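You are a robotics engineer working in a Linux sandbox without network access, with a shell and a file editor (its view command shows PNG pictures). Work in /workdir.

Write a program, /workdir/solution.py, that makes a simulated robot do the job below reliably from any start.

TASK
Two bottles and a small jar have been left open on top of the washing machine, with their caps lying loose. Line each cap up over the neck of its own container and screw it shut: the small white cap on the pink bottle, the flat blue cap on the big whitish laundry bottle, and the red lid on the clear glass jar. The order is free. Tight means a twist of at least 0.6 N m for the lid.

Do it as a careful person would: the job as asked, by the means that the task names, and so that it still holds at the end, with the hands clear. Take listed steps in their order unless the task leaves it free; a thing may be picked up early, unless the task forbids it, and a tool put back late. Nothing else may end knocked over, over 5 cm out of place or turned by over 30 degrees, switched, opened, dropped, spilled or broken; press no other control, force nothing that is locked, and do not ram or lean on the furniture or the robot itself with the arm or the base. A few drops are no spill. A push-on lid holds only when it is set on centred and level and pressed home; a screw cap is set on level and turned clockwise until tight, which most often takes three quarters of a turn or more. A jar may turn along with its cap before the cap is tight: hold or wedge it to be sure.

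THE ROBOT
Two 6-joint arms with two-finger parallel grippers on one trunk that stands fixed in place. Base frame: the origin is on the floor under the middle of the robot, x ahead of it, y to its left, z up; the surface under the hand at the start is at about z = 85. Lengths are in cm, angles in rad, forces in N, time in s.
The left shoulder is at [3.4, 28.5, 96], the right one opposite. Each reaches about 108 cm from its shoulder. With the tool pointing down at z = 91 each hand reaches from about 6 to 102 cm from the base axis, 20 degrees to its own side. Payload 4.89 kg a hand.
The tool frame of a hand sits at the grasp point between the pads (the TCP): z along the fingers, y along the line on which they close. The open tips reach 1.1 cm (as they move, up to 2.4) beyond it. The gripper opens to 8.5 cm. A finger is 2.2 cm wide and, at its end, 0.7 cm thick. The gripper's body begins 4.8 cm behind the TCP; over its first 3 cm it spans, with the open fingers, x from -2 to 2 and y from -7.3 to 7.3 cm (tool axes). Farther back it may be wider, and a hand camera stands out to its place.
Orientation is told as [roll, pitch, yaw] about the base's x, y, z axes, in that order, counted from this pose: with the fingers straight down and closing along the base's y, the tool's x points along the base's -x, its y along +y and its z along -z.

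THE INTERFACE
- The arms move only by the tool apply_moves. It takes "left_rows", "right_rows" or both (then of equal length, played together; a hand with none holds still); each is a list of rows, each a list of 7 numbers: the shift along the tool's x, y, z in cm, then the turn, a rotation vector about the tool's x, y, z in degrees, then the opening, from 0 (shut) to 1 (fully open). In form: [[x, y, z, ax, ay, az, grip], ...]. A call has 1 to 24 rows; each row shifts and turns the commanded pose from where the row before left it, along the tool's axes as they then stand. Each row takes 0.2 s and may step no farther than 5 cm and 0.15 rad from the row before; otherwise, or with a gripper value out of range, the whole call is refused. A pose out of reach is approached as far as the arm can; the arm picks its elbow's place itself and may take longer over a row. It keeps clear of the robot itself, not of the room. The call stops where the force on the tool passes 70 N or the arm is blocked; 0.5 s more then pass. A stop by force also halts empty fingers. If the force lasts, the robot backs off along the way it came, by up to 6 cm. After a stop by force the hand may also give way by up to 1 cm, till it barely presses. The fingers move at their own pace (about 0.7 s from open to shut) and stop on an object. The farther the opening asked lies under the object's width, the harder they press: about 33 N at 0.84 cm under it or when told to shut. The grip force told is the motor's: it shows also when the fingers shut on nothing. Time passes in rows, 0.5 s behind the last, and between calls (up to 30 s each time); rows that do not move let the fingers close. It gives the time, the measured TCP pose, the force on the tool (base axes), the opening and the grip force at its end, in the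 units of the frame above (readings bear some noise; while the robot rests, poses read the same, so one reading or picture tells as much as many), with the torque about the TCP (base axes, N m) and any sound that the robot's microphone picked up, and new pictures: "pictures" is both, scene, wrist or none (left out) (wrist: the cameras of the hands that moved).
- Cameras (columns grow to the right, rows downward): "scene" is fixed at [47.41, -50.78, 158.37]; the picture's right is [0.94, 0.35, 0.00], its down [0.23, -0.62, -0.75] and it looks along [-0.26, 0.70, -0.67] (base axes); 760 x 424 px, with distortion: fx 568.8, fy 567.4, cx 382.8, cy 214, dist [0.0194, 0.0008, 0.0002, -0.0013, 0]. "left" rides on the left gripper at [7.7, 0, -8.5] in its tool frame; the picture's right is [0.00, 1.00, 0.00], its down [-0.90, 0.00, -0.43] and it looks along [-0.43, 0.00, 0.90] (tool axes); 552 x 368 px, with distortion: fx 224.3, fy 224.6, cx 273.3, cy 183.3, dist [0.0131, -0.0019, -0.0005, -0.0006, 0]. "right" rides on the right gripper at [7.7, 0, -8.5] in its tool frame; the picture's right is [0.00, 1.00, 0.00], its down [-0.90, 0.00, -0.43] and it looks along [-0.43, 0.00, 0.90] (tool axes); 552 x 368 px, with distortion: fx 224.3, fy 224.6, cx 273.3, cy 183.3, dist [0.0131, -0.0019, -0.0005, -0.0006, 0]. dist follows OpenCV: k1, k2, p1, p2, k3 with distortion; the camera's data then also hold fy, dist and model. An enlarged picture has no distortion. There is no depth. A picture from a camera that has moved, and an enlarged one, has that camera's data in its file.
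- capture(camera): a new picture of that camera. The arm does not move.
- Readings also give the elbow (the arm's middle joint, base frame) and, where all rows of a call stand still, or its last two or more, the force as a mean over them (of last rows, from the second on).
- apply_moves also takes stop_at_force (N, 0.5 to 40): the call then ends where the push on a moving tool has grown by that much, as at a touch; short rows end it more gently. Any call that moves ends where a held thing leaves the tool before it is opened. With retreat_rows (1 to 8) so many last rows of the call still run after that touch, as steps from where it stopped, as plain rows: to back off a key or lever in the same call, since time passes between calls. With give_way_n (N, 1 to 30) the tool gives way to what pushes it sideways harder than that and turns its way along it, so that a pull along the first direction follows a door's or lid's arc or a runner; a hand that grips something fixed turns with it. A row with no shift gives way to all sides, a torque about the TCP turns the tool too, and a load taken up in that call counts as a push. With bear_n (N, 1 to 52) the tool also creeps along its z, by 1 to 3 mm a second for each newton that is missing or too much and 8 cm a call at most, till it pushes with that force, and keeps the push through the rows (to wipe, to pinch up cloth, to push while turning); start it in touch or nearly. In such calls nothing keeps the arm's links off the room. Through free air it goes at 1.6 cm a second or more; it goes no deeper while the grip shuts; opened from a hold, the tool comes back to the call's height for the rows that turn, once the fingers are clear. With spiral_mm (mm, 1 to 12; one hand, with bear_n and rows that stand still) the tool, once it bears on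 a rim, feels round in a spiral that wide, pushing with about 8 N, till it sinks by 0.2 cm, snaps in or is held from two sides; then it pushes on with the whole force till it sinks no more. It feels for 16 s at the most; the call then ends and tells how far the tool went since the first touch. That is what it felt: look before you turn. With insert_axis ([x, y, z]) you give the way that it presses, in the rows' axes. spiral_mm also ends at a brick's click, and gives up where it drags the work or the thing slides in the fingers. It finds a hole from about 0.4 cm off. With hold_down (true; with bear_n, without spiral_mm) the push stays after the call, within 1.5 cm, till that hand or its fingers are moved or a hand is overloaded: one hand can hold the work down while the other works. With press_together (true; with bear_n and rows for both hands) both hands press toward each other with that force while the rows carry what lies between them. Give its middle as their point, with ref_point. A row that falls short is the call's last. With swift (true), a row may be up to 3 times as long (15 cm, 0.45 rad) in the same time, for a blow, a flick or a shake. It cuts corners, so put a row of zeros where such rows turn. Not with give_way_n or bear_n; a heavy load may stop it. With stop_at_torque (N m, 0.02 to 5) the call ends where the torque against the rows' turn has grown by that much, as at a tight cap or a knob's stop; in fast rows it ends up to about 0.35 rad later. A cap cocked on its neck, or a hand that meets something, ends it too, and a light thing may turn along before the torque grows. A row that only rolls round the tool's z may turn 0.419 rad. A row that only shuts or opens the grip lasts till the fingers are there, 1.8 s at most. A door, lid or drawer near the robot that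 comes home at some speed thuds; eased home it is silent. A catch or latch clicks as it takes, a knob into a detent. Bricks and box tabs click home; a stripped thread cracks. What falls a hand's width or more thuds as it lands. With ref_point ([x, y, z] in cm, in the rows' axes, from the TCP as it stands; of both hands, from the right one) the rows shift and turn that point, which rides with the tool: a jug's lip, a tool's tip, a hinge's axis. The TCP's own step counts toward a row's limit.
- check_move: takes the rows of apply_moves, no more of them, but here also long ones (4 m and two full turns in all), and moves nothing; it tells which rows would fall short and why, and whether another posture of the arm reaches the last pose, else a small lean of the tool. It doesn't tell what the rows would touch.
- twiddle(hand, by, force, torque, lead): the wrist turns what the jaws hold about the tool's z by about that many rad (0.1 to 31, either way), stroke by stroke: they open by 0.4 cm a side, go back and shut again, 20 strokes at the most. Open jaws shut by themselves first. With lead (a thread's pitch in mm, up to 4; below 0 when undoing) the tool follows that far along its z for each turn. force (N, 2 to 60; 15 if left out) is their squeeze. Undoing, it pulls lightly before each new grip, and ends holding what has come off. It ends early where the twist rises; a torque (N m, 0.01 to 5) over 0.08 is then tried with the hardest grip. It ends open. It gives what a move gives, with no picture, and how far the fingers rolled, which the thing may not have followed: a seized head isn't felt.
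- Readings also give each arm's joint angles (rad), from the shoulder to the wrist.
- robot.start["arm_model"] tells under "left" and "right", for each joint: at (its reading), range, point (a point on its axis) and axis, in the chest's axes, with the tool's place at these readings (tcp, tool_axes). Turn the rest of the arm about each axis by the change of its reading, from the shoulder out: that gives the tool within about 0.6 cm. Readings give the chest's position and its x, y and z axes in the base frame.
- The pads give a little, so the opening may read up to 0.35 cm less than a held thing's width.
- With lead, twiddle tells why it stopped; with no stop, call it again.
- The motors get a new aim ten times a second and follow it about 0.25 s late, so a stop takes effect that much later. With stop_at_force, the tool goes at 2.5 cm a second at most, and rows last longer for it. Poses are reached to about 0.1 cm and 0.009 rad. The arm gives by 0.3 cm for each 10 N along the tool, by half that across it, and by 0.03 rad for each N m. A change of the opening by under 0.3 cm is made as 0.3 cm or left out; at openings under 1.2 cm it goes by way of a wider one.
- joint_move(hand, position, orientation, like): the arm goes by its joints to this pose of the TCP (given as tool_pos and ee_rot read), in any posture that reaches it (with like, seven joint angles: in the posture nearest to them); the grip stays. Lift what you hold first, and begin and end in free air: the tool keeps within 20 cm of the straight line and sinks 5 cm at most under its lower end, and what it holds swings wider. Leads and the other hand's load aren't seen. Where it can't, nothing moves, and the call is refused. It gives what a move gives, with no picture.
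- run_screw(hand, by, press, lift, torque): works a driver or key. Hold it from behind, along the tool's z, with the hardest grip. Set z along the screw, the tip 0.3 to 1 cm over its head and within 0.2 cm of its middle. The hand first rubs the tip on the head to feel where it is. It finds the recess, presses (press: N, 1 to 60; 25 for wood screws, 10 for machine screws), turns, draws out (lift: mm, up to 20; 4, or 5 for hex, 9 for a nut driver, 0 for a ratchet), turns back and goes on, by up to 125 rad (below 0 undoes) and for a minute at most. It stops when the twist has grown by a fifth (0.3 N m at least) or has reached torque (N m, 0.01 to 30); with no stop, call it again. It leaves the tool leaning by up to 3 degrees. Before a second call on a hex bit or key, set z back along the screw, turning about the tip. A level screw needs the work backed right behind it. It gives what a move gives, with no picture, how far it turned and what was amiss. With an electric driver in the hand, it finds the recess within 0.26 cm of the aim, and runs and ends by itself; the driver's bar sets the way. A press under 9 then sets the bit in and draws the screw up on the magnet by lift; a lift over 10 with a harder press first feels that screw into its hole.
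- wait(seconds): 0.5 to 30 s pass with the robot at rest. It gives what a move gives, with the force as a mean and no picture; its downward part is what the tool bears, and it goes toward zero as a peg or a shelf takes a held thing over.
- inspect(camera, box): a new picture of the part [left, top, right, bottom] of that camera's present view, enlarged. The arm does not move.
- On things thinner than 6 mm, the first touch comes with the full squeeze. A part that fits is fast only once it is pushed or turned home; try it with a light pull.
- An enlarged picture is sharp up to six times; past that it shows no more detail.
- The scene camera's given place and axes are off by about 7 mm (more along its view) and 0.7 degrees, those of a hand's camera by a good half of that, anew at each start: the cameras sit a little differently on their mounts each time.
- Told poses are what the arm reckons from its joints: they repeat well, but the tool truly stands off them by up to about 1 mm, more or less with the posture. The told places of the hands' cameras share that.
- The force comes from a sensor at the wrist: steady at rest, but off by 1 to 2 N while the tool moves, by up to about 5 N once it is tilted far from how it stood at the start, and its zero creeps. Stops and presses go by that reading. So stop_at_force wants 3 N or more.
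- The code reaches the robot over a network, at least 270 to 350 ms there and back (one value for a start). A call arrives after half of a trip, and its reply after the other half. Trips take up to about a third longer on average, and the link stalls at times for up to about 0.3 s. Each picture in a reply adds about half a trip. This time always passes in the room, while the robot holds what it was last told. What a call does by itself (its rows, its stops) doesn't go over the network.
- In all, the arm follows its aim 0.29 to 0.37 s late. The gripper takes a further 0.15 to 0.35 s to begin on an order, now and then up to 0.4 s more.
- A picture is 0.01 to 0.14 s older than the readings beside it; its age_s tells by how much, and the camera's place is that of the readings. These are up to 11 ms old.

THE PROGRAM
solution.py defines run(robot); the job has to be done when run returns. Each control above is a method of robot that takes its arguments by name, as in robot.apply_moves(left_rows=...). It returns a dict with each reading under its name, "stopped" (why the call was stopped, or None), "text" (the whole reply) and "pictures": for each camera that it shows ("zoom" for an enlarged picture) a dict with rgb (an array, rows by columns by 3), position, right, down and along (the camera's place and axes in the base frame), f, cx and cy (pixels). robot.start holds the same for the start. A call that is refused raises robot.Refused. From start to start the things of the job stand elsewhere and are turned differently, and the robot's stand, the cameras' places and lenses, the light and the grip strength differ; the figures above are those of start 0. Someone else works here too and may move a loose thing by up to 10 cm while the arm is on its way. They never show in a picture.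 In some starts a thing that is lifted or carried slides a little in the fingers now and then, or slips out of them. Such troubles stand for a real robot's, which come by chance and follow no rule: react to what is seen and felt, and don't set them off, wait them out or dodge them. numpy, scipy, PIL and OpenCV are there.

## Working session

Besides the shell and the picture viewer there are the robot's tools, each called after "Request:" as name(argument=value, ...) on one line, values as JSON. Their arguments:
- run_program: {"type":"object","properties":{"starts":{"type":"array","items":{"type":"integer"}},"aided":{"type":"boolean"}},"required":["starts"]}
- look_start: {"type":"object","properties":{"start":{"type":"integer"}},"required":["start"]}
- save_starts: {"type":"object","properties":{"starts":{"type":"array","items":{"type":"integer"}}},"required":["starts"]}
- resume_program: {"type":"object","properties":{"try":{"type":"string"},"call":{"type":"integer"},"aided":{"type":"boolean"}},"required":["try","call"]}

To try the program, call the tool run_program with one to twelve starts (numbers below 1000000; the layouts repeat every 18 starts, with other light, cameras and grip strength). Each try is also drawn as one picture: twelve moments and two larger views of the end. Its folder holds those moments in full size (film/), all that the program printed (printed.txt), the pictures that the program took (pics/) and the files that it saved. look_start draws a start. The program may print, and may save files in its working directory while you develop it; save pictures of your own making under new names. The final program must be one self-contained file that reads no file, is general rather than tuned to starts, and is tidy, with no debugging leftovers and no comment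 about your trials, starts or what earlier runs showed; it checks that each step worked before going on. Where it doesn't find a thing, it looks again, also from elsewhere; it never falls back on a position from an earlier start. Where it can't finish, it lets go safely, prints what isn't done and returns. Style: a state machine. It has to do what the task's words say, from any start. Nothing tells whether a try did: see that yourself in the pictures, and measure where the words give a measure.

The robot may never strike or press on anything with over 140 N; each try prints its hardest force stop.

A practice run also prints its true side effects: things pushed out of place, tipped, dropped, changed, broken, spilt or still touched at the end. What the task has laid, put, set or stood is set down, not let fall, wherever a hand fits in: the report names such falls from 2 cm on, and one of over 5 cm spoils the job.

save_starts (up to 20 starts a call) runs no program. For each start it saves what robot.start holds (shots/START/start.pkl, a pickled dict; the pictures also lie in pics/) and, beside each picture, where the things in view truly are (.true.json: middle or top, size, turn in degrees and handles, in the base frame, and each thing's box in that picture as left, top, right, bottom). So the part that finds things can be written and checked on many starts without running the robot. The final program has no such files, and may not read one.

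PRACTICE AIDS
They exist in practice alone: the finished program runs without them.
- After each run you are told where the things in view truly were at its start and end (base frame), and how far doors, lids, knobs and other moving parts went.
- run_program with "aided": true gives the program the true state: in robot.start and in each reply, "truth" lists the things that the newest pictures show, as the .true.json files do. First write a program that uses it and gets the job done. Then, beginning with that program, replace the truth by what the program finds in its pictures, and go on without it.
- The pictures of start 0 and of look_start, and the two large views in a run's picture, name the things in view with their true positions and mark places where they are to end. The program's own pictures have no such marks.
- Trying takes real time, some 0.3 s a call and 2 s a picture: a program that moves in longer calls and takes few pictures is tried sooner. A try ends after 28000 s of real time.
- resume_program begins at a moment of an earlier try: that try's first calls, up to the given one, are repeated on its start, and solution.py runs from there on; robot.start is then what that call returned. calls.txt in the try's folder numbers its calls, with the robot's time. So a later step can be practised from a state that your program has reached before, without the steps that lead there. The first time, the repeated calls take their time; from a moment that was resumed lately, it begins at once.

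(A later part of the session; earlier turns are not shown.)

View /workdir/v/m_right0.png

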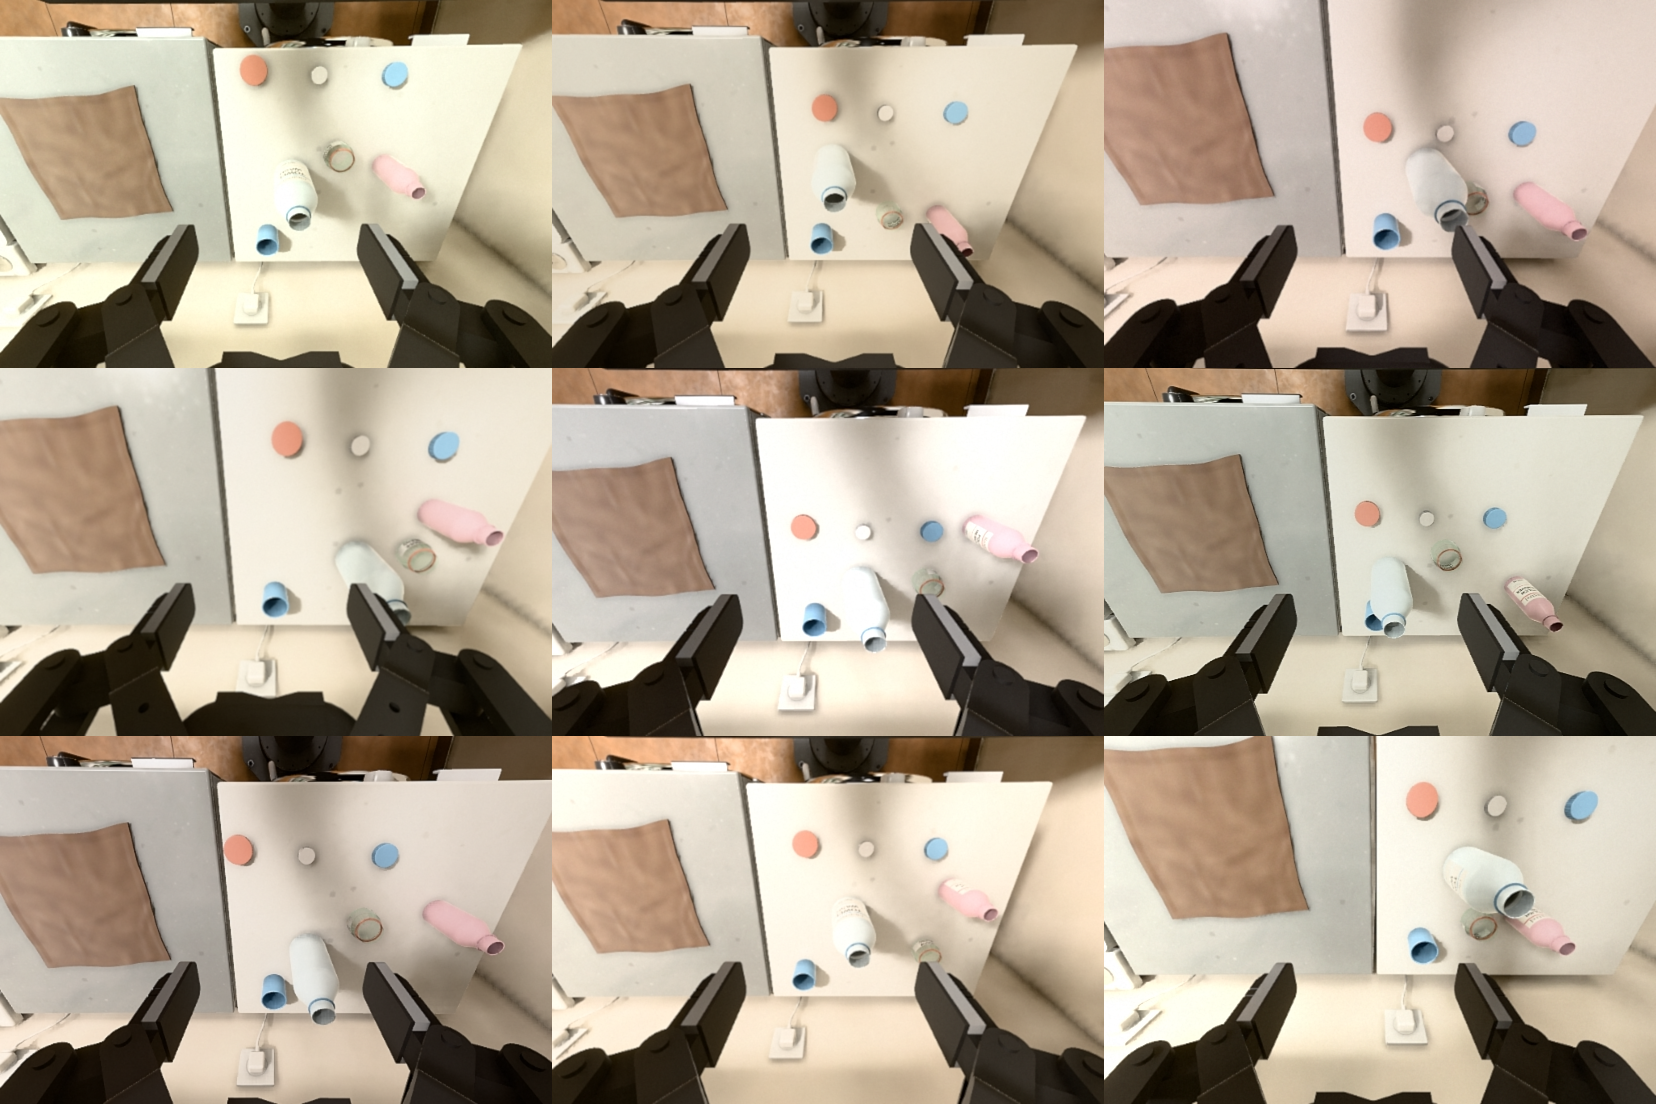

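View /workdir/v/m_right1.png

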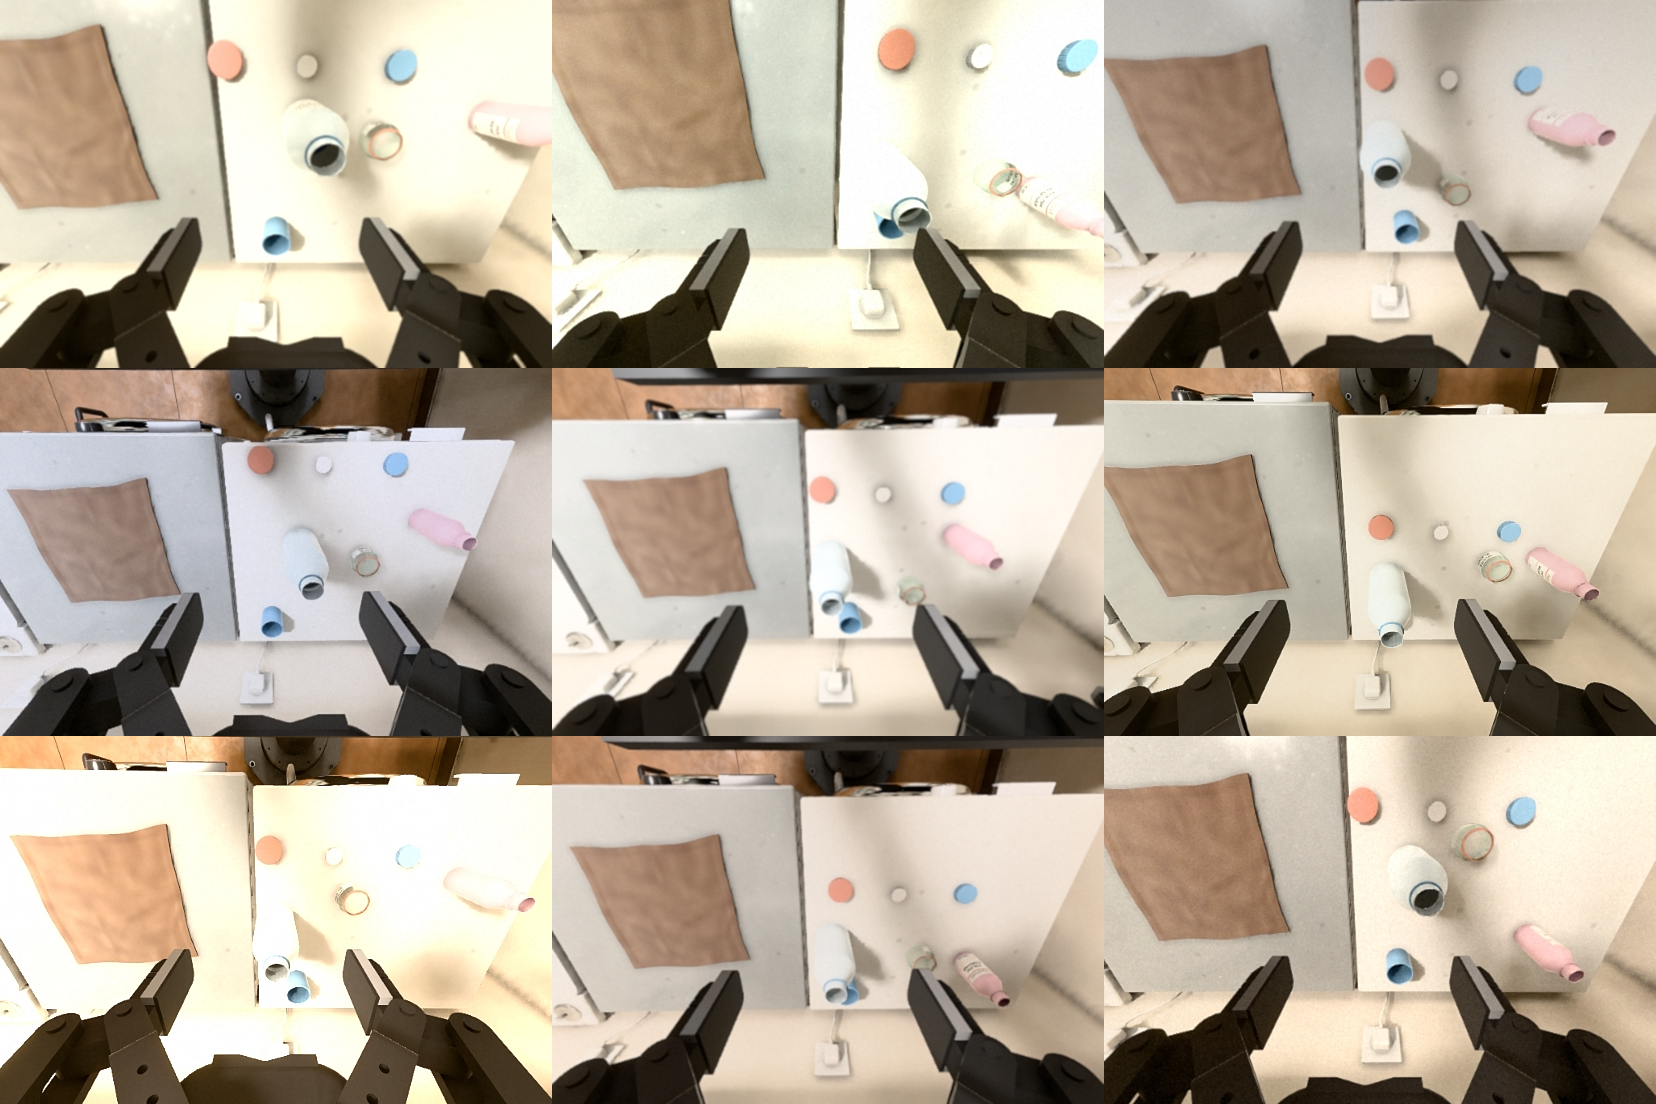

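View /workdir/v/m_scene0.png

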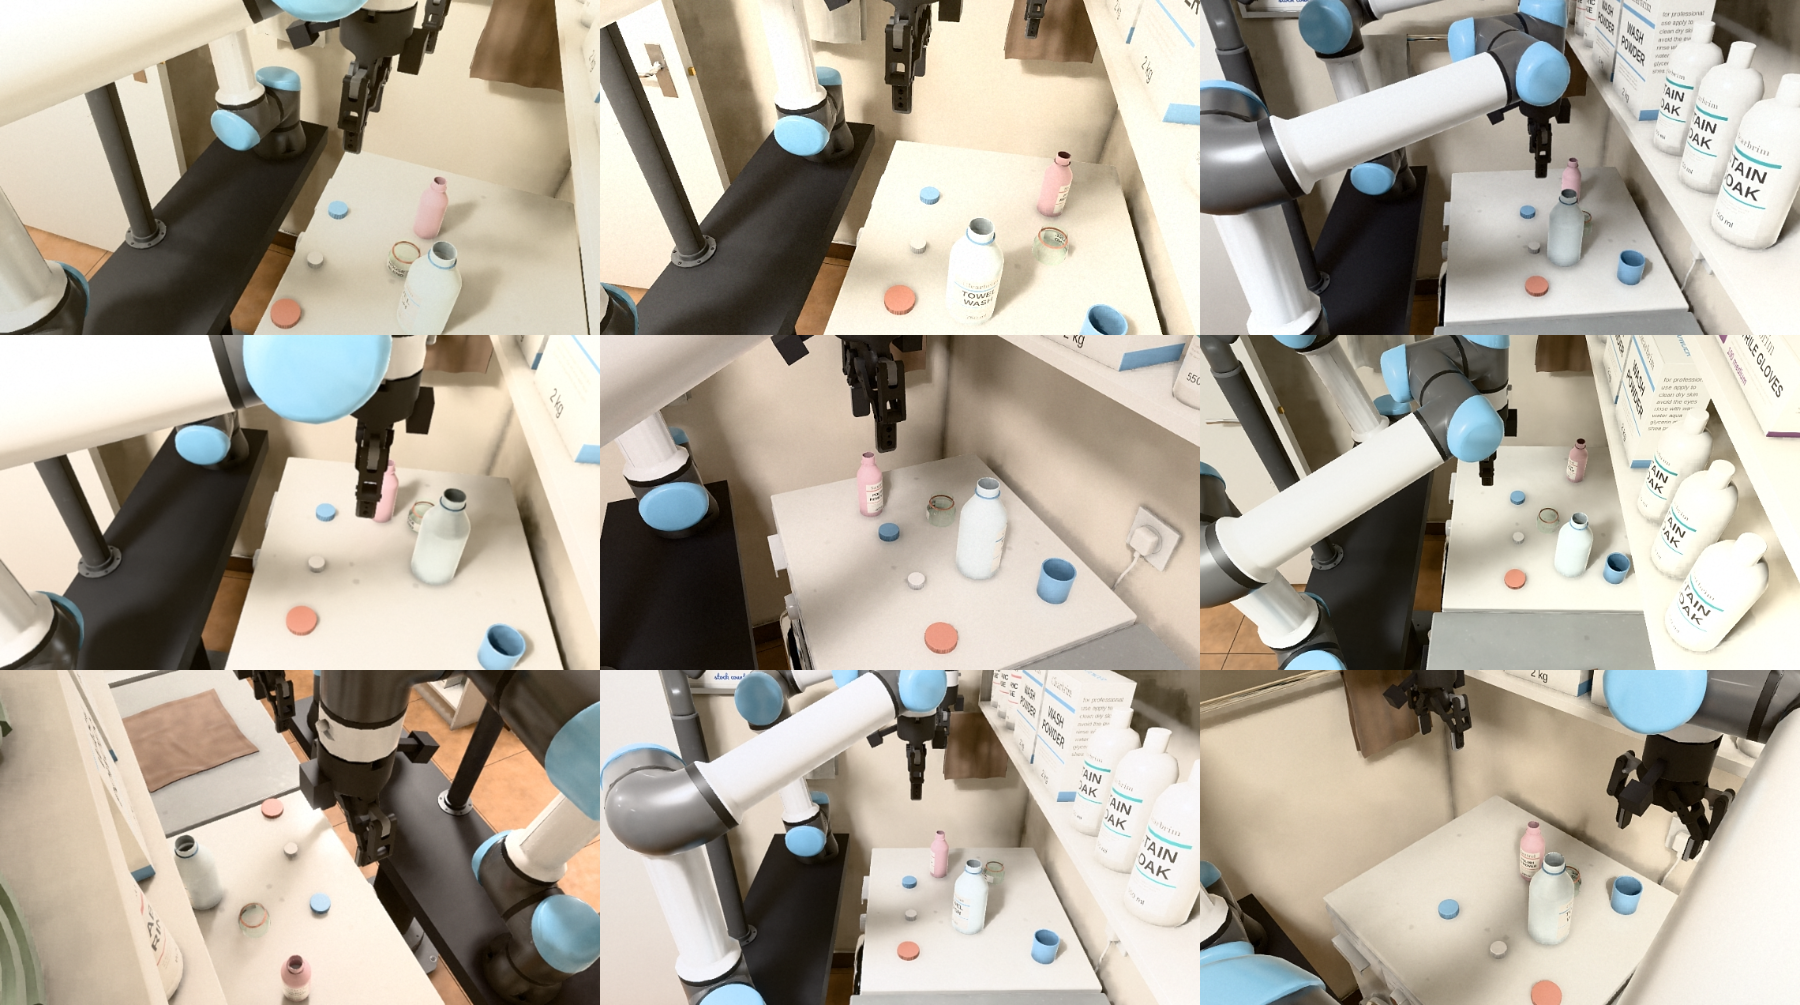

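```bash
mkdir -p /workdir/dev && cd /workdir && cat > dev/base.py <<'E'
import numpy as np, cv2, pickle
from scipy.spatial.transform import Rotation as Rot
R0=np.diag([-1.,1,-1])
def rpy2R(r): return Rot.from_euler('xyz',r).as_matrix()@R0
def R2rpy(R): return Rot.from_matrix(R@R0.T).as_euler('xyz')
class Bot:
    def __init__(s,robot):
        s.r=robot; s.last=robot.start; s.n=0
        s.grip={h:min(1,s.last[h+'_grip_width']/8.5) for h in('left','right')}
    def pose(s,h): return np.array(s.last[h+'_tool_pos'],float),rpy2R(s.last[h+'_ee_rot'])
    def rows(s,h,p,R,step=4.0,ast=0.12,n=None,frm=None):
        p0,Ra=frm or s.pose(h)
        rv=Rot.from_matrix(Ra.T@R).as_rotvec()
        n=n or max(1,int(np.ceil(max(np.linalg.norm(p-p0)/step,np.linalg.norm(rv)/ast))))
        out=[];Rc=Ra
        for i in range(n):
            out.append([*(Rc.T@(p-p0)/n),*np.degrees(rv/n),s.grip[h]])
            Rc=Rc@Rot.from_rotvec(rv/n).as_matrix()
        return [[float(x) for x in r] for r in out]
    def go(s,h,p,R=None,step=4.0,**kw):
        R=s.pose(h)[1] if R is None else R
        rows=s.rows(h,np.array(p,float),R,step)
        for i in range(0,len(rows),24):
            s.last=s.r.apply_moves(**{h+'_rows':rows[i:i+24]},**kw)
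            if s.last['stopped']: print('STOP',s.last['stopped']); break
        pp,RR=s.pose(h)
        print(h,'go',np.round(p,2),'err',np.round(pp-p,2),round(float(np.linalg.norm(Rot.from_matrix(RR.T@R).as_rotvec())),4),s.last[h+'_joint angles'],s.last[h+'_contact_force'])
        return s.last
    def setgrip(s,h,w):
        s.grip[h]=float(np.clip(w/8.5,0,1))
        s.last=s.r.apply_moves(**{h+'_rows':[[0,0,0,0,0,0,s.grip[h]]]})
        print(h,'grip',w,s.last[h+'_grip_width'],s.last[h+'_gripper_force'],s.last[h+'_contact_force'])
        return s.last
def project(pic,P):
    d=np.atleast_2d(P)-pic['position']
    z=d@pic['along']; x=d@pic['right']/z; y=d@pic['down']/z
    if 'dist' in pic:
        k1,k2,p1,p2,k3=pic['dist']; r2=x*x+y*y; g=1+k1*r2+k2*r2**2+k3*r2**3
        x,y=x*g+2*p1*x*y+p2*(r2+2*x*x),y*g+p1*(r2+2*y*y)+2*p2*x*y
    return np.c_[pic['cx']+pic['f']*x,pic['cy']+pic.get('fy',pic['f'])*y]
def box_around(pic,P,rad):
    uv=project(pic,P)[0]; r=pic['f']*rad/((np.array(P)-pic['position'])@pic['along'])
    H,W=pic['rgb'].shape[:2]
    return [int(max(0,uv[0]-r)),int(max(0,uv[1]-r)),int(min(W,uv[0]+r)),int(min(H,uv[1]+r))]
def toolR(az,tilt,flip=False):
    """fingers point toward azimuth az (deg), tilt deg from straight down; camera below, or above with flip"""
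    R=Rot.from_euler('z',az,degrees=True).as_matrix()@Rot.from_euler('y',-tilt,degrees=True).as_matrix()@R0
    return R@np.diag([-1.,-1,1]) if flip else R
E
cat dev/base.py - > solution.py <<'E'
def run(robot):
    b=Bot(robot); log=[]
    def keep(r):
        log.append(r); return r
    print(robot.start['truth'])
    print([m for m in dir(robot) if not m.startswith('_')])
    r=keep(robot.inspect(camera='scene',box=[340,0,580,200]))
    print({k:v for k,v in r.items() if k not in('pictures','truth')})
    print({k:(v.shape if k=='rgb' else v) for k,v in r['pictures']['zoom'].items()})
    b.go('left',[35,32,125])
    b.go('right',[33,-8,108],toolR(10,35))
    r=keep(robot.capture(camera='right')); pic=r['pictures']['right']
    for P,rad in [([52.6,-1.9,101],6),([52.6,-1.9,95],13),([50,19.9,92.5],10),([47.3,8.6,88],6)]:
        z=keep(robot.inspect(camera='right',box=box_around(pic,P,rad)))
        print({k:(v.shape if k=='rgb' else v) for k,v in z['pictures']['zoom'].items()})
    b.go('right',[38,-8,116],toolR(0,70))
    keep(robot.capture(camera='right'))
    b.go('right',[42,-8,128],toolR(0,70))
    keep(robot.capture(camera='right'))
    keep(robot.capture(camera='scene'))
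    pickle.dump(log,open('log.pkl','wb'))
E
```

```text
(no output)
```

Request:
run_program(starts=[0], aided=true)

```text
start 0: the program ran to its end; ended at 13 s after 13 calls; force stops 0; side effects: none; picture: runs/002_start0/film.png
truly, at the start (base frame, cm): polish remover bottle middle [50.0, 19.9, 92.4], turned -157.0 degrees; laundry liquid bottle middle [52.6, -1.9, 94.9], turned -78.0 degrees; blend jar middle [47.3, 8.6, 88.0], turned -21.0 degrees; fabric rinse bottle middle [67.4, 30.8, 141.2], turned -91.0 degrees; wash powder box middle [67.9, 12.9, 140.5], turned -89.0 degrees; wash powder box middle [67.9, -5.6, 140.5], turned -89.0 degrees; fabric rinse bottle middle [67.3, 41.6, 141.2], turned -91.0 degrees; lid middle [29.7, -10.0, 85.6], turned -90.0 degrees; lid middle [30.7, 3.0, 85.8], turned -90.0 degrees; lid middle [30.7, 18.0, 85.8], turned -90.0 degrees; hand towel middle [61.5, 58.3, 115.2], its own corners [[51.1, 57.0, 103.3], [72.0, 56.3, 104.3], [70.9, 60.2, 103.7], [50.6, 58.9, 104.8]], 8% lying open
truly, at the end (base frame, cm): polish remover bottle middle [50.0, 19.9, 92.4], turned -157.0 degrees; laundry liquid bottle middle [52.6, -1.9, 94.9], turned -78.0 degrees; blend jar middle [47.3, 8.6, 88.0], turned -21.0 degrees; wash powder box middle [67.9, -5.6, 140.5], turned -89.0 degrees; stain soak bottle middle [66.7, -22.8, 139.7], turned -82.0 degrees; fabric rinse bottle middle [67.4, 30.8, 141.2], turned -91.0 degrees; wash powder box middle [67.9, 12.9, 140.5], turned -89.0 degrees; fabric rinse bottle middle [67.3, 41.6, 141.2], turned -91.0 degrees; stain soak bottle middle [66.9, -32.8, 139.7], turned -85.0 degrees; hand towel middle [61.5, 58.3, 115.2], its own corners [[51.1, 57.0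, 103.3], [72.0, 56.3, 104.3], [70.9, 60.2, 103.7], [50.6, 58.9, 104.8]], 8% lying open; lid middle [30.7, 18.0, 85.8], turned -90.0 degrees; hand towel middle [3.5, 58.3, 115.2], its own corners [[-7.7, 56.7, 104.1], [13.1, 56.9, 103.8], [13.8, 59.7, 104.1], [-6.1, 59.7, 103.9]], 8% lying open; lid middle [29.7, -10.0, 85.6], turned -90.0 degrees; stain soak bottle middle [66.5, -43.6, 139.7], turned -79.0 degrees; lid middle [30.7, 3.0, 85.8], turned -90.0 degrees
truly, parts that move: washing machine program dial turns from 0 (shut) to 315 (open) degrees: 0 at the start, 0 to 0 on the way, 0 at the end; tumble dryer water tank slides from 0 (shut) to 200 (open) mm: 0 at the start, 0 to 0 on the way, 0 at the end
t': 0, 'foot_top_z': [85.0, 86.3]}, {'name': 'lid', 'centre': [30.7, 3.0, 85.8], 'size': [3.2, 3.2, 1.6], 'yaw': -90.0, 'tilt': 0, 'foot_top_z': [85.0, 86.6]}, {'name': 'lid', 'centre': [30.7, 18.0, 85.8], 'size': [4.4, 4.4, 1.6], 'yaw': -90.0, 'tilt': 0, 'foot_top_z': [85.0, 86.6]}, {'name': 'hand towel', 'centre': [61.5, 58.3, 115.2], 'corners': [[72.0, 56.3, 104.3], [72.3, 59.7, 123.1], [50.9, 59.3, 112.3], [50.8, 56.9, 108.0]], 'top_z': 126.3, 'own_corners': [[51.1, 57.0, 103.3], [72.0, 56.3, 104.3], [70.9, 60.2, 103.7], [50.6, 58.9, 104.8]], 'lies_open': 0.08}]
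['Refused', 'start']
{'stopped': None, 'text': '2.11 times; it has an f, cx and cy of its own', '2.11 times; it has an f, cx and cy of its own': ''}
{'position': array([ 47.41, -50.78, 158.37]), 'right': array([0.936, 0.352, 0.   ]), 'down': array([ 0.2342, -0.6228, -0.7465]), 'along': array([-0.2627,  0.6987, -0.6654]), 'f': 1198.9, 'cx': 217.4, 'cy': 450.9, 'age_s': 0.026, 'rgb': (422, 760, 3)}
left go [ 35  32 125] err [0.   0.04 0.02] 0.0041 [-0.124, -0.456, 0.0, 1.632, 1.178, 1.567, -0.126] [0.6, -1.1, -0.2]
right go [ 33  -8 108] err [0.02 0.04 0.02] 0.0045 [0.77, -0.332, 0.0, 2.248, 2.436, 1.899, 0.511] [1.7, -0.6, -1.4]
{'position': array([ 21.88,  -9.85, 110.6 ]), 'right': array([-1.698e-01,  9.855e-01, -6.000e-04]), 'down': array([0.4888, 0.0847, 0.8682]), 'along': array([ 0.8557,  0.1472, -0.4962]), 'f': 997.3, 'cx': 197.1, 'cy': -38.7, 'age_s': 0.026, 'rgb': (372, 552, 3)}
{'position': array([ 21.88,  -9.85, 110.6 ]), 'right': array([-1.699e-01,  9.855e-01, -6.000e-04]), 'down': array([0.4889, 0.0848, 0.8682]), 'along': array([ 0.8556,  0.1472, -0.4962]), 'f': 507.6, 'cx': 239.3, 'cy': 156.3, 'age_s': 0.045, 'rgb': (372, 552, 3)}
{'position': array([ 21.88,  -9.85, 110.6 ]), 'right': array([-1.699e-01,  9.855e-01, -6.000e-04]), 'down': array([0.4889, 0.0848, 0.8682]), 'along': array([ 0.8556,  0.1472, -0.4962]), 'f': 698.3, 'cx': -179.6, 'cy': 177.5, 'age_s': 0.044, 'rgb': (372, 552, 3)}
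{'position': array([ 21.88,  -9.85, 110.6 ]), 'right': array([-1.698e-01,  9.855e-01, -6.000e-04]), 'down': array([0.4888, 0.0847, 0.8682]), 'along': array([ 0.8556,  0.1472, -0.4962]), 'f': 1103.1, 'cx': -149.3, 'cy': 363.9, 'age_s': 0.04, 'rgb': (372, 552, 3)}
right go [ 38  -8 116] err [-0.04 -0.05  0.02] 0.0063 [0.913, -0.113, 0.0, 2.297, 3.22, 2.403, 0.417] [2.0, -1.5, -4.0]
right go [ 42  -8 128] err [-0.02  0.04 -0.02] 0.0073 [0.827, -0.202, 0.0, 2.037, 2.913, 2.339, 0.349] [2.7, -1.3, -4.0]
```

```bash
cd /workdir; ls -R runs/002_start0 | head -70; cat runs/002_start0/calls.txt | cut -c1-200; cat > dev/mont.py <<'E'
import sys,cv2,numpy as np
def mont(ims,cols,out,w=552,h=372):
    t=[]
    for i in ims:
        if isinstance(i,str): i=cv2.imread(i)
        s=min(w/i.shape[1],h/i.shape[0]); i=cv2.resize(i,None,fx=s,fy=s,interpolation=cv2.INTER_AREA if s<1 else cv2.INTER_CUBIC)
        c=np.zeros((h,w,3),np.uint8); c[:min(h,i.shape[0]),:min(w,i.shape[1])]=i[:h,:w]; t.append(c)
    while len(t)%cols: t.append(np.zeros((h,w,3),np.uint8))
    cv2.imwrite(out,np.vstack([np.hstack(t[i:i+cols]) for i in range(0,len(t),cols)]))
if __name__=='__main__':
    mont(sys.argv[3:],int(sys.argv[2]),sys.argv[1])
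E
python3 dev/mont.py v/a.png 3 $(ls runs/002_start0/pics/*.png | grep -v /000_)
```

```text
runs/002_start0:
calls.txt
film
film.png
log.pkl
pics
printed.txt
solution.py

runs/002_start0/film:
00_0s.png
01_0s.png
02_5s.png
03_5s.png
04_5s.png
05_12s.png
06_12s.png
07_13s.png
08_13s.png
09_13s.png
10_13s.png
11_13s.png

runs/002_start0/pics:
000_left.json
000_left.png
000_right.json
000_right.png
000_scene.json
000_scene.png
001_zoom.json
001_zoom.png
004_right.json
004_right.png
005_zoom.json
005_zoom.png
007_zoom.json
007_zoom.png
008_zoom.json
008_zoom.png
009_zoom.json
009_zoom.png
011_right.json
011_right.png
014_right.json
014_right.png
015_scene.json
015_scene.png
1 0.2 s inspect
2 2.2 s apply_moves
3 4.4 s apply_moves
4 4.8 s capture
5 5.3 s inspect
6 5.8 s inspect
7 6.3 s inspect
8 6.9 s inspect
9 9.2 s apply_moves
10 9.6 s capture
11 11.7 s apply_moves
12 12.1 s capture
13 12.6 s capture
```

View /workdir/v/a.png

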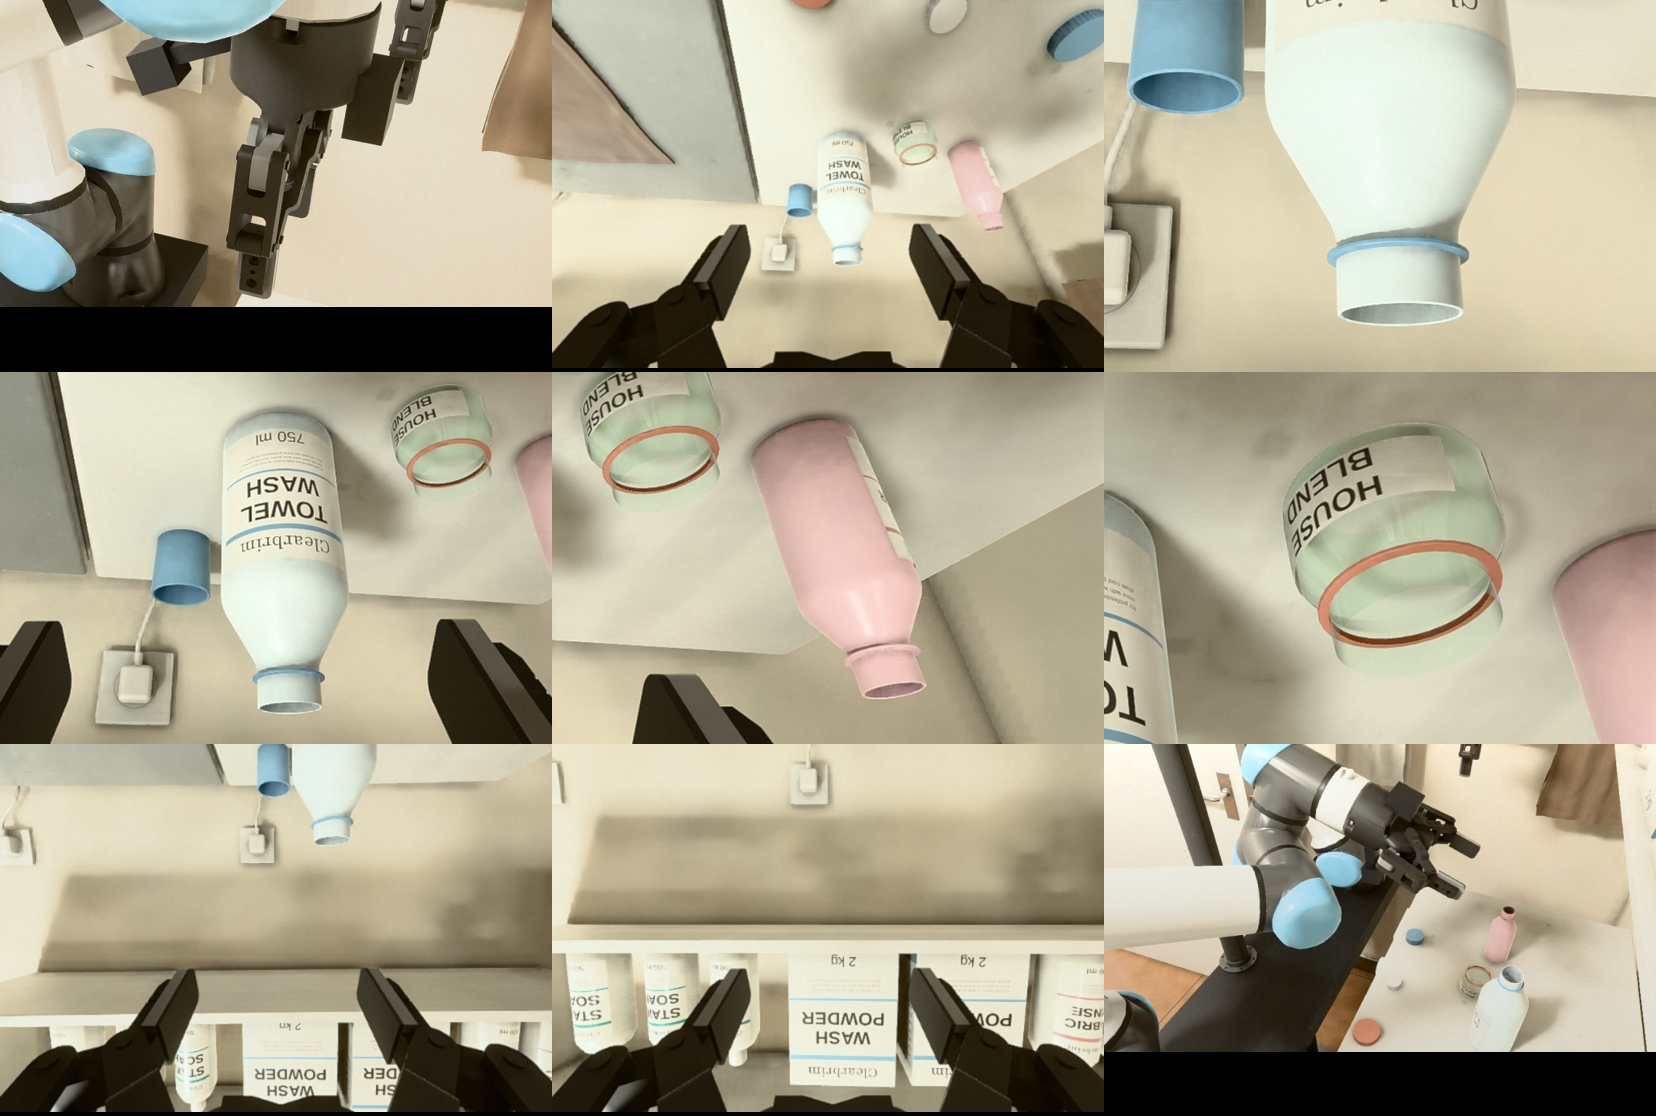

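```bash
cd /workdir; cat > dev/m1.py <<'E'
import sys; sys.path.insert(0,'dev')
from base import *
log=pickle.load(open('runs/002_start0/log.pkl','rb'))
def ray(pic,u,v):
    if 'dist' in pic:
        K=np.array([[pic['f'],0,pic['cx']],[0,pic['fy'],pic['cy']],[0,0,1]])
        x,y=cv2.undistortPoints(np.array([[[u,v]]],float),K,pic['dist'])[0,0]
    else: x,y=(u-pic['cx'])/pic['f'],(v-pic['cy'])/pic['f']
    return pic['along']+x*pic['right']+y*pic['down']
pics=[list(l['pictures'].values())[0] for l in log]
# shelf edges
for k in (6,7):
    g=pics[k]['rgb'].astype(float).mean(2)
    col=g[:,255:285].mean(1); d=np.diff(col)
    print(k,pics[k]['position'],[(i+.5,round(d[i],1)) for i in range(150,330) if abs(d[i])>5])
def overlay(pic,c,prof,name,s=2):
    im=cv2.resize(pic['rgb'][:,:,::-1],None,fx=s,fy=s,interpolation=cv2.INTER_CUBIC)
    t=np.linspace(0,2*np.pi,90)
    for r,z in prof:
        uv=project(pic,np.c_[c[0]+r*np.cos(t),c[1]+r*np.sin(t),0*t+85+z])
        for p in uv: cv2.circle(im,tuple(np.round((p+.5)*s-.5).astype(int)),1,(0,0,255),-1)
    return im
ims=[overlay(pics[2],(52.6,-1.9),[(1.9,19.8),(2.2,17.7),(2.1,17),(4.2,12.8)],''),
overlay(pics[4],(50,19.9),[(1.35,14.8),(1.6,12.9),(2.7,10.3),(2.7,0.5)],''),
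overlay(pics[5],(47.3,8.6),[(2.45,6),(2.7,4.4),(3.2,3.2),(3.2,0.6)],''),
overlay(pics[3],(52.6,-1.9),[(1.9,19.8),(2.2,17.7),(4.2,12.8),(4.2,1)],'')]
cv2.imwrite('v/a.png',np.vstack([np.hstack(ims[:2]),np.hstack(ims[2:])])[::1])
E
python3 dev/m1.py
```

```text
6 [ 27.24  -8.08 111.71] [(216.5, np.float64(-5.2)), (217.5, np.float64(-7.8)), (218.5, np.float64(-5.4)), (219.5, np.float64(-5.5)), (220.5, np.float64(-7.9)), (221.5, np.float64(-9.7)), (222.5, np.float64(-10.7)), (223.5, np.float64(-7.3)), (224.5, np.float64(14.5)), (225.5, np.float64(47.3)), (226.5, np.float64(9.8)), (229.5, np.float64(6.6)), (230.5, np.float64(6.7)), (267.5, np.float64(27.7)), (268.5, np.float64(34.3)), (278.5, np.float64(-7.7)), (283.5, np.float64(9.5)), (302.5, np.float64(5.0)), (312.5, np.float64(-15.9)), (313.5, np.float64(-6.8)), (314.5, np.float64(23.0)), (323.5, np.float64(-11.3)), (324.5, np.float64(-46.7)), (325.5, np.float64(-8.2)), (326.5, np.float64(21.6)), (328.5, np.float64(-19.7)), (329.5, np.float64(-8.5))]
7 [ 31.25  -7.97 123.68] [(176.5, np.float64(-5.4)), (177.5, np.float64(-7.0)), (179.5, np.float64(19.8)), (180.5, np.float64(59.5)), (181.5, np.float64(6.6)), (188.5, np.float64(-6.1)), (195.5, np.float64(34.2)), (196.5, np.float64(15.8)), (208.5, np.float64(-5.2)), (209.5, np.float64(-7.5)), (212.5, np.float64(-6.5)), (214.5, np.float64(5.2)), (219.5, np.float64(7.8)), (253.5, np.float64(-15.2)), (254.5, np.float64(-11.6)), (255.5, np.float64(14.1)), (256.5, np.float64(13.6)), (267.5, np.float64(-39.3)), (268.5, np.float64(-37.4)), (269.5, np.float64(19.4)), (270.5, np.float64(22.9)), (272.5, np.float64(-22.6)), (273.5, np.float64(-8.3)), (274.5, np.float64(24.1)), (275.5, np.float64(12.7)), (277.5, np.float64(-33.3)), (278.5, np.float64(-20.3)), (279.5, np.float64(58.0)),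 (280.5, np.float64(31.3)), (286.5, np.float64(-17.6)), (287.5, np.float64(-28.4)), (289.5, np.float64(13.8)), (291.5, np.float64(-10.7)), (292.5, np.float64(-28.2)), (293.5, np.float64(10.2)), (294.5, np.float64(31.9)), (295.5, np.float64(6.6)), (296.5, np.float64(-11.9)), (297.5, np.float64(-12.6)), (298.5, np.float64(16.4)), (299.5, np.float64(26.8)), (310.5, np.float64(-19.8)), (311.5, np.float64(-8.6)), (314.5, np.float64(13.8)), (315.5, np.float64(13.2)), (322.5, np.float64(-24.2)), (328.5, np.float64(7.5)), (329.5, np.float64(21.3))]
```

View /workdir/v/a.png

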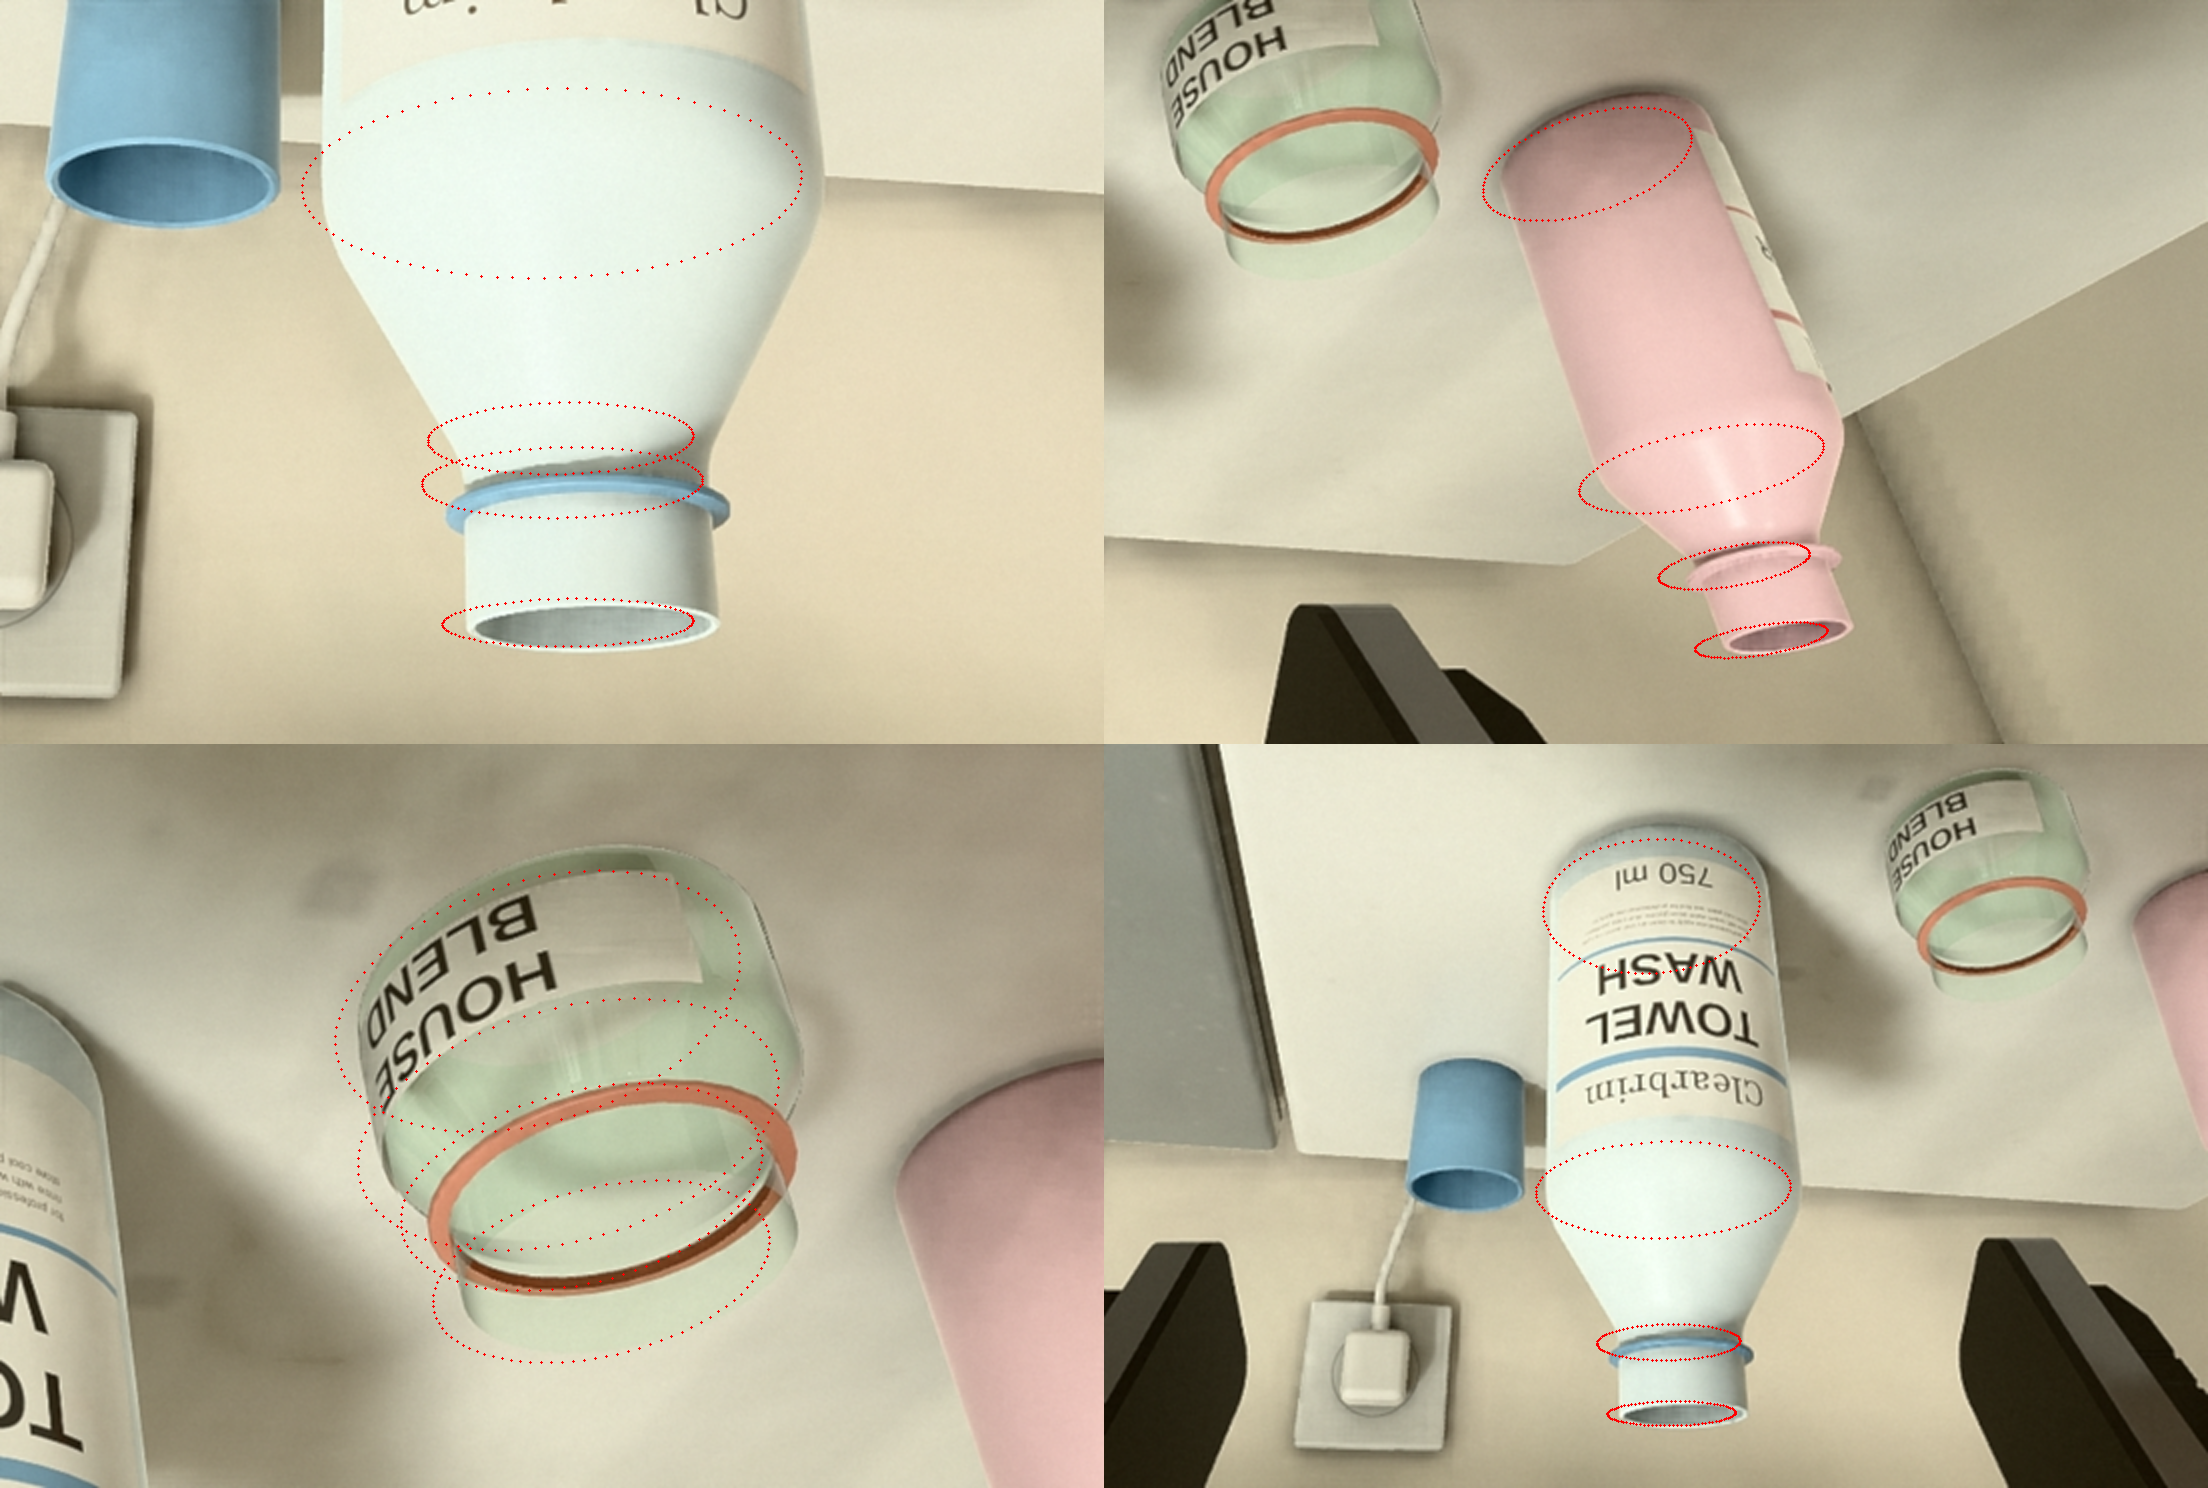

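```bash
cd /workdir && cat dev/base.py - > solution.py <<'E'
def run(robot):
    b=Bot(robot); log=[]
    def keep(r):
        log.append((b.last,r)); return r
    b.go('left',[38,24,112])
    b.setgrip('left',6.4)
    b.go('right',[38,-12,122],toolR(0,0))
    b.go('right',[38,-6,122],toolR(80,64.5))
    for yaw in (0,-90,90):
        b.go('left',[38,24,112],toolR(yaw,0))
        r=keep(robot.capture(camera='right')); pic=r['pictures']['right']
        keep(robot.inspect(camera='right',box=box_around(pic,[38,24,118],10)))
    keep(robot.capture(camera='scene'))
    pickle.dump(log,open('log.pkl','wb'))
E
```

```text
(no output)
```

Request:
run_program(starts=[0], aided=true)

```text
start 0: the program ran to its end; ended at 23 s after 15 calls; force stops 0; side effects: none; picture: runs/003_start0/film.png
truly, at the start (base frame, cm): polish remover bottle middle [50.0, 19.9, 92.4], turned -157.0 degrees; laundry liquid bottle middle [52.6, -1.9, 94.9], turned -78.0 degrees; blend jar middle [47.3, 8.6, 88.0], turned -21.0 degrees; fabric rinse bottle middle [67.4, 30.8, 141.2], turned -91.0 degrees; wash powder box middle [67.9, 12.9, 140.5], turned -89.0 degrees; wash powder box middle [67.9, -5.6, 140.5], turned -89.0 degrees; fabric rinse bottle middle [67.3, 41.6, 141.2], turned -91.0 degrees; lid middle [29.7, -10.0, 85.6], turned -90.0 degrees; lid middle [30.7, 3.0, 85.8], turned -90.0 degrees; lid middle [30.7, 18.0, 85.8], turned -90.0 degrees; hand towel middle [61.5, 58.3, 115.2], its own corners [[51.1, 57.0, 103.3], [72.0, 56.3, 104.3], [70.9, 60.2, 103.7], [50.6, 58.9, 104.8]], 8% lying open
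truly, at the end (base frame, cm): polish remover bottle middle [50.0, 19.9, 92.4], turned -157.0 degrees; laundry liquid bottle middle [52.6, -1.9, 94.9], turned -78.0 degrees; blend jar middle [47.3, 8.6, 88.0], turned -21.0 degrees; lid middle [30.7, 18.0, 85.8], turned -90.0 degrees; lid middle [30.7, 3.0, 85.8], turned -90.0 degrees; wash powder box middle [67.9, -5.6, 140.5], turned -89.0 degrees; washing machine soap drawer middle [33.7, 30.5, 77.0], slid to 0.0 (shut 0.0, open 20.0); lid middle [29.7, -10.0, 85.6], turned -90.0 degrees; washing machine program dial middle [24.6, 12.5, 77.6], turned to 0.0 degrees (shut 0.0, open 315.0); wash powder box middle [67.9, 12.9, 140.5], turned -89.0 degrees; fabric rinse bottle middle [67.4, 30.8, 141.2], turned -91.0 degrees; hand towel middle [61.5, 58.3, 115.2], its own corners [[51.1, 57.0, 103.3], [72.0, 56.3, 104.3], [70.9, 60.2, 103.7], [50.6, 58.9, 104.8]], 8% lying open; fabric rinse bottle middle [67.3, 41.6, 141.2], turned -91.0 degrees
truly, parts that move: washing machine soap drawer slides from 0 (shut) to 200 (open) mm: 0 at the start, 0 to 0 on the way, 0 at the end; washing machine program dial turns from 0 (shut) to 315 (open) degrees: 0 at the start, 0 to 0 on the way, 0 at the end
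left go [ 38  24 112] err [-0.02  0.03  0.03] 0.002 [0.138, -0.361, 0.0, 1.92, 1.559, 1.569, 0.136] [0.4, -0.5, 0.8]
left grip 6.4 6.45 0.0 [0.6, -0.3, 1.0]
right go [ 38 -12 122] err [-0.01  0.06  0.01] 0.0028 [0.443, -0.154, 0.0, 1.513, 1.36, 1.569, 0.445] [-0.1, -1.0, -0.5]
right go [ 38  -6 122] err [ 0.01 -0.01 -0.01] 0.0058 [0.04, -0.469, 0.0, 2.178, 2.124, 0.496, -1.107] [-0.6, 1.2, -4.0]
left go [ 38  24 112] err [-0.01  0.03  0.01] 0.0 [0.138, -0.361, 0.0, 1.922, 1.56, 1.571, 0.138] [0.4, -0.5, 0.3]
left go [ 38  24 112] err [ 0.02 -0.01 -0.05] 0.0028 [0.138, -0.361, 0.0, 1.922, 1.559, 1.569, -1.433] [0.5, -0.7, -0.1]
left go [ 38  24 112] err [ 0.06 -0.12 -0.01] 1.5082 [0.143, -0.358, 0.0, 1.918, 1.559, 1.573, -3.061] [0.4, -0.1, 0.6]
```

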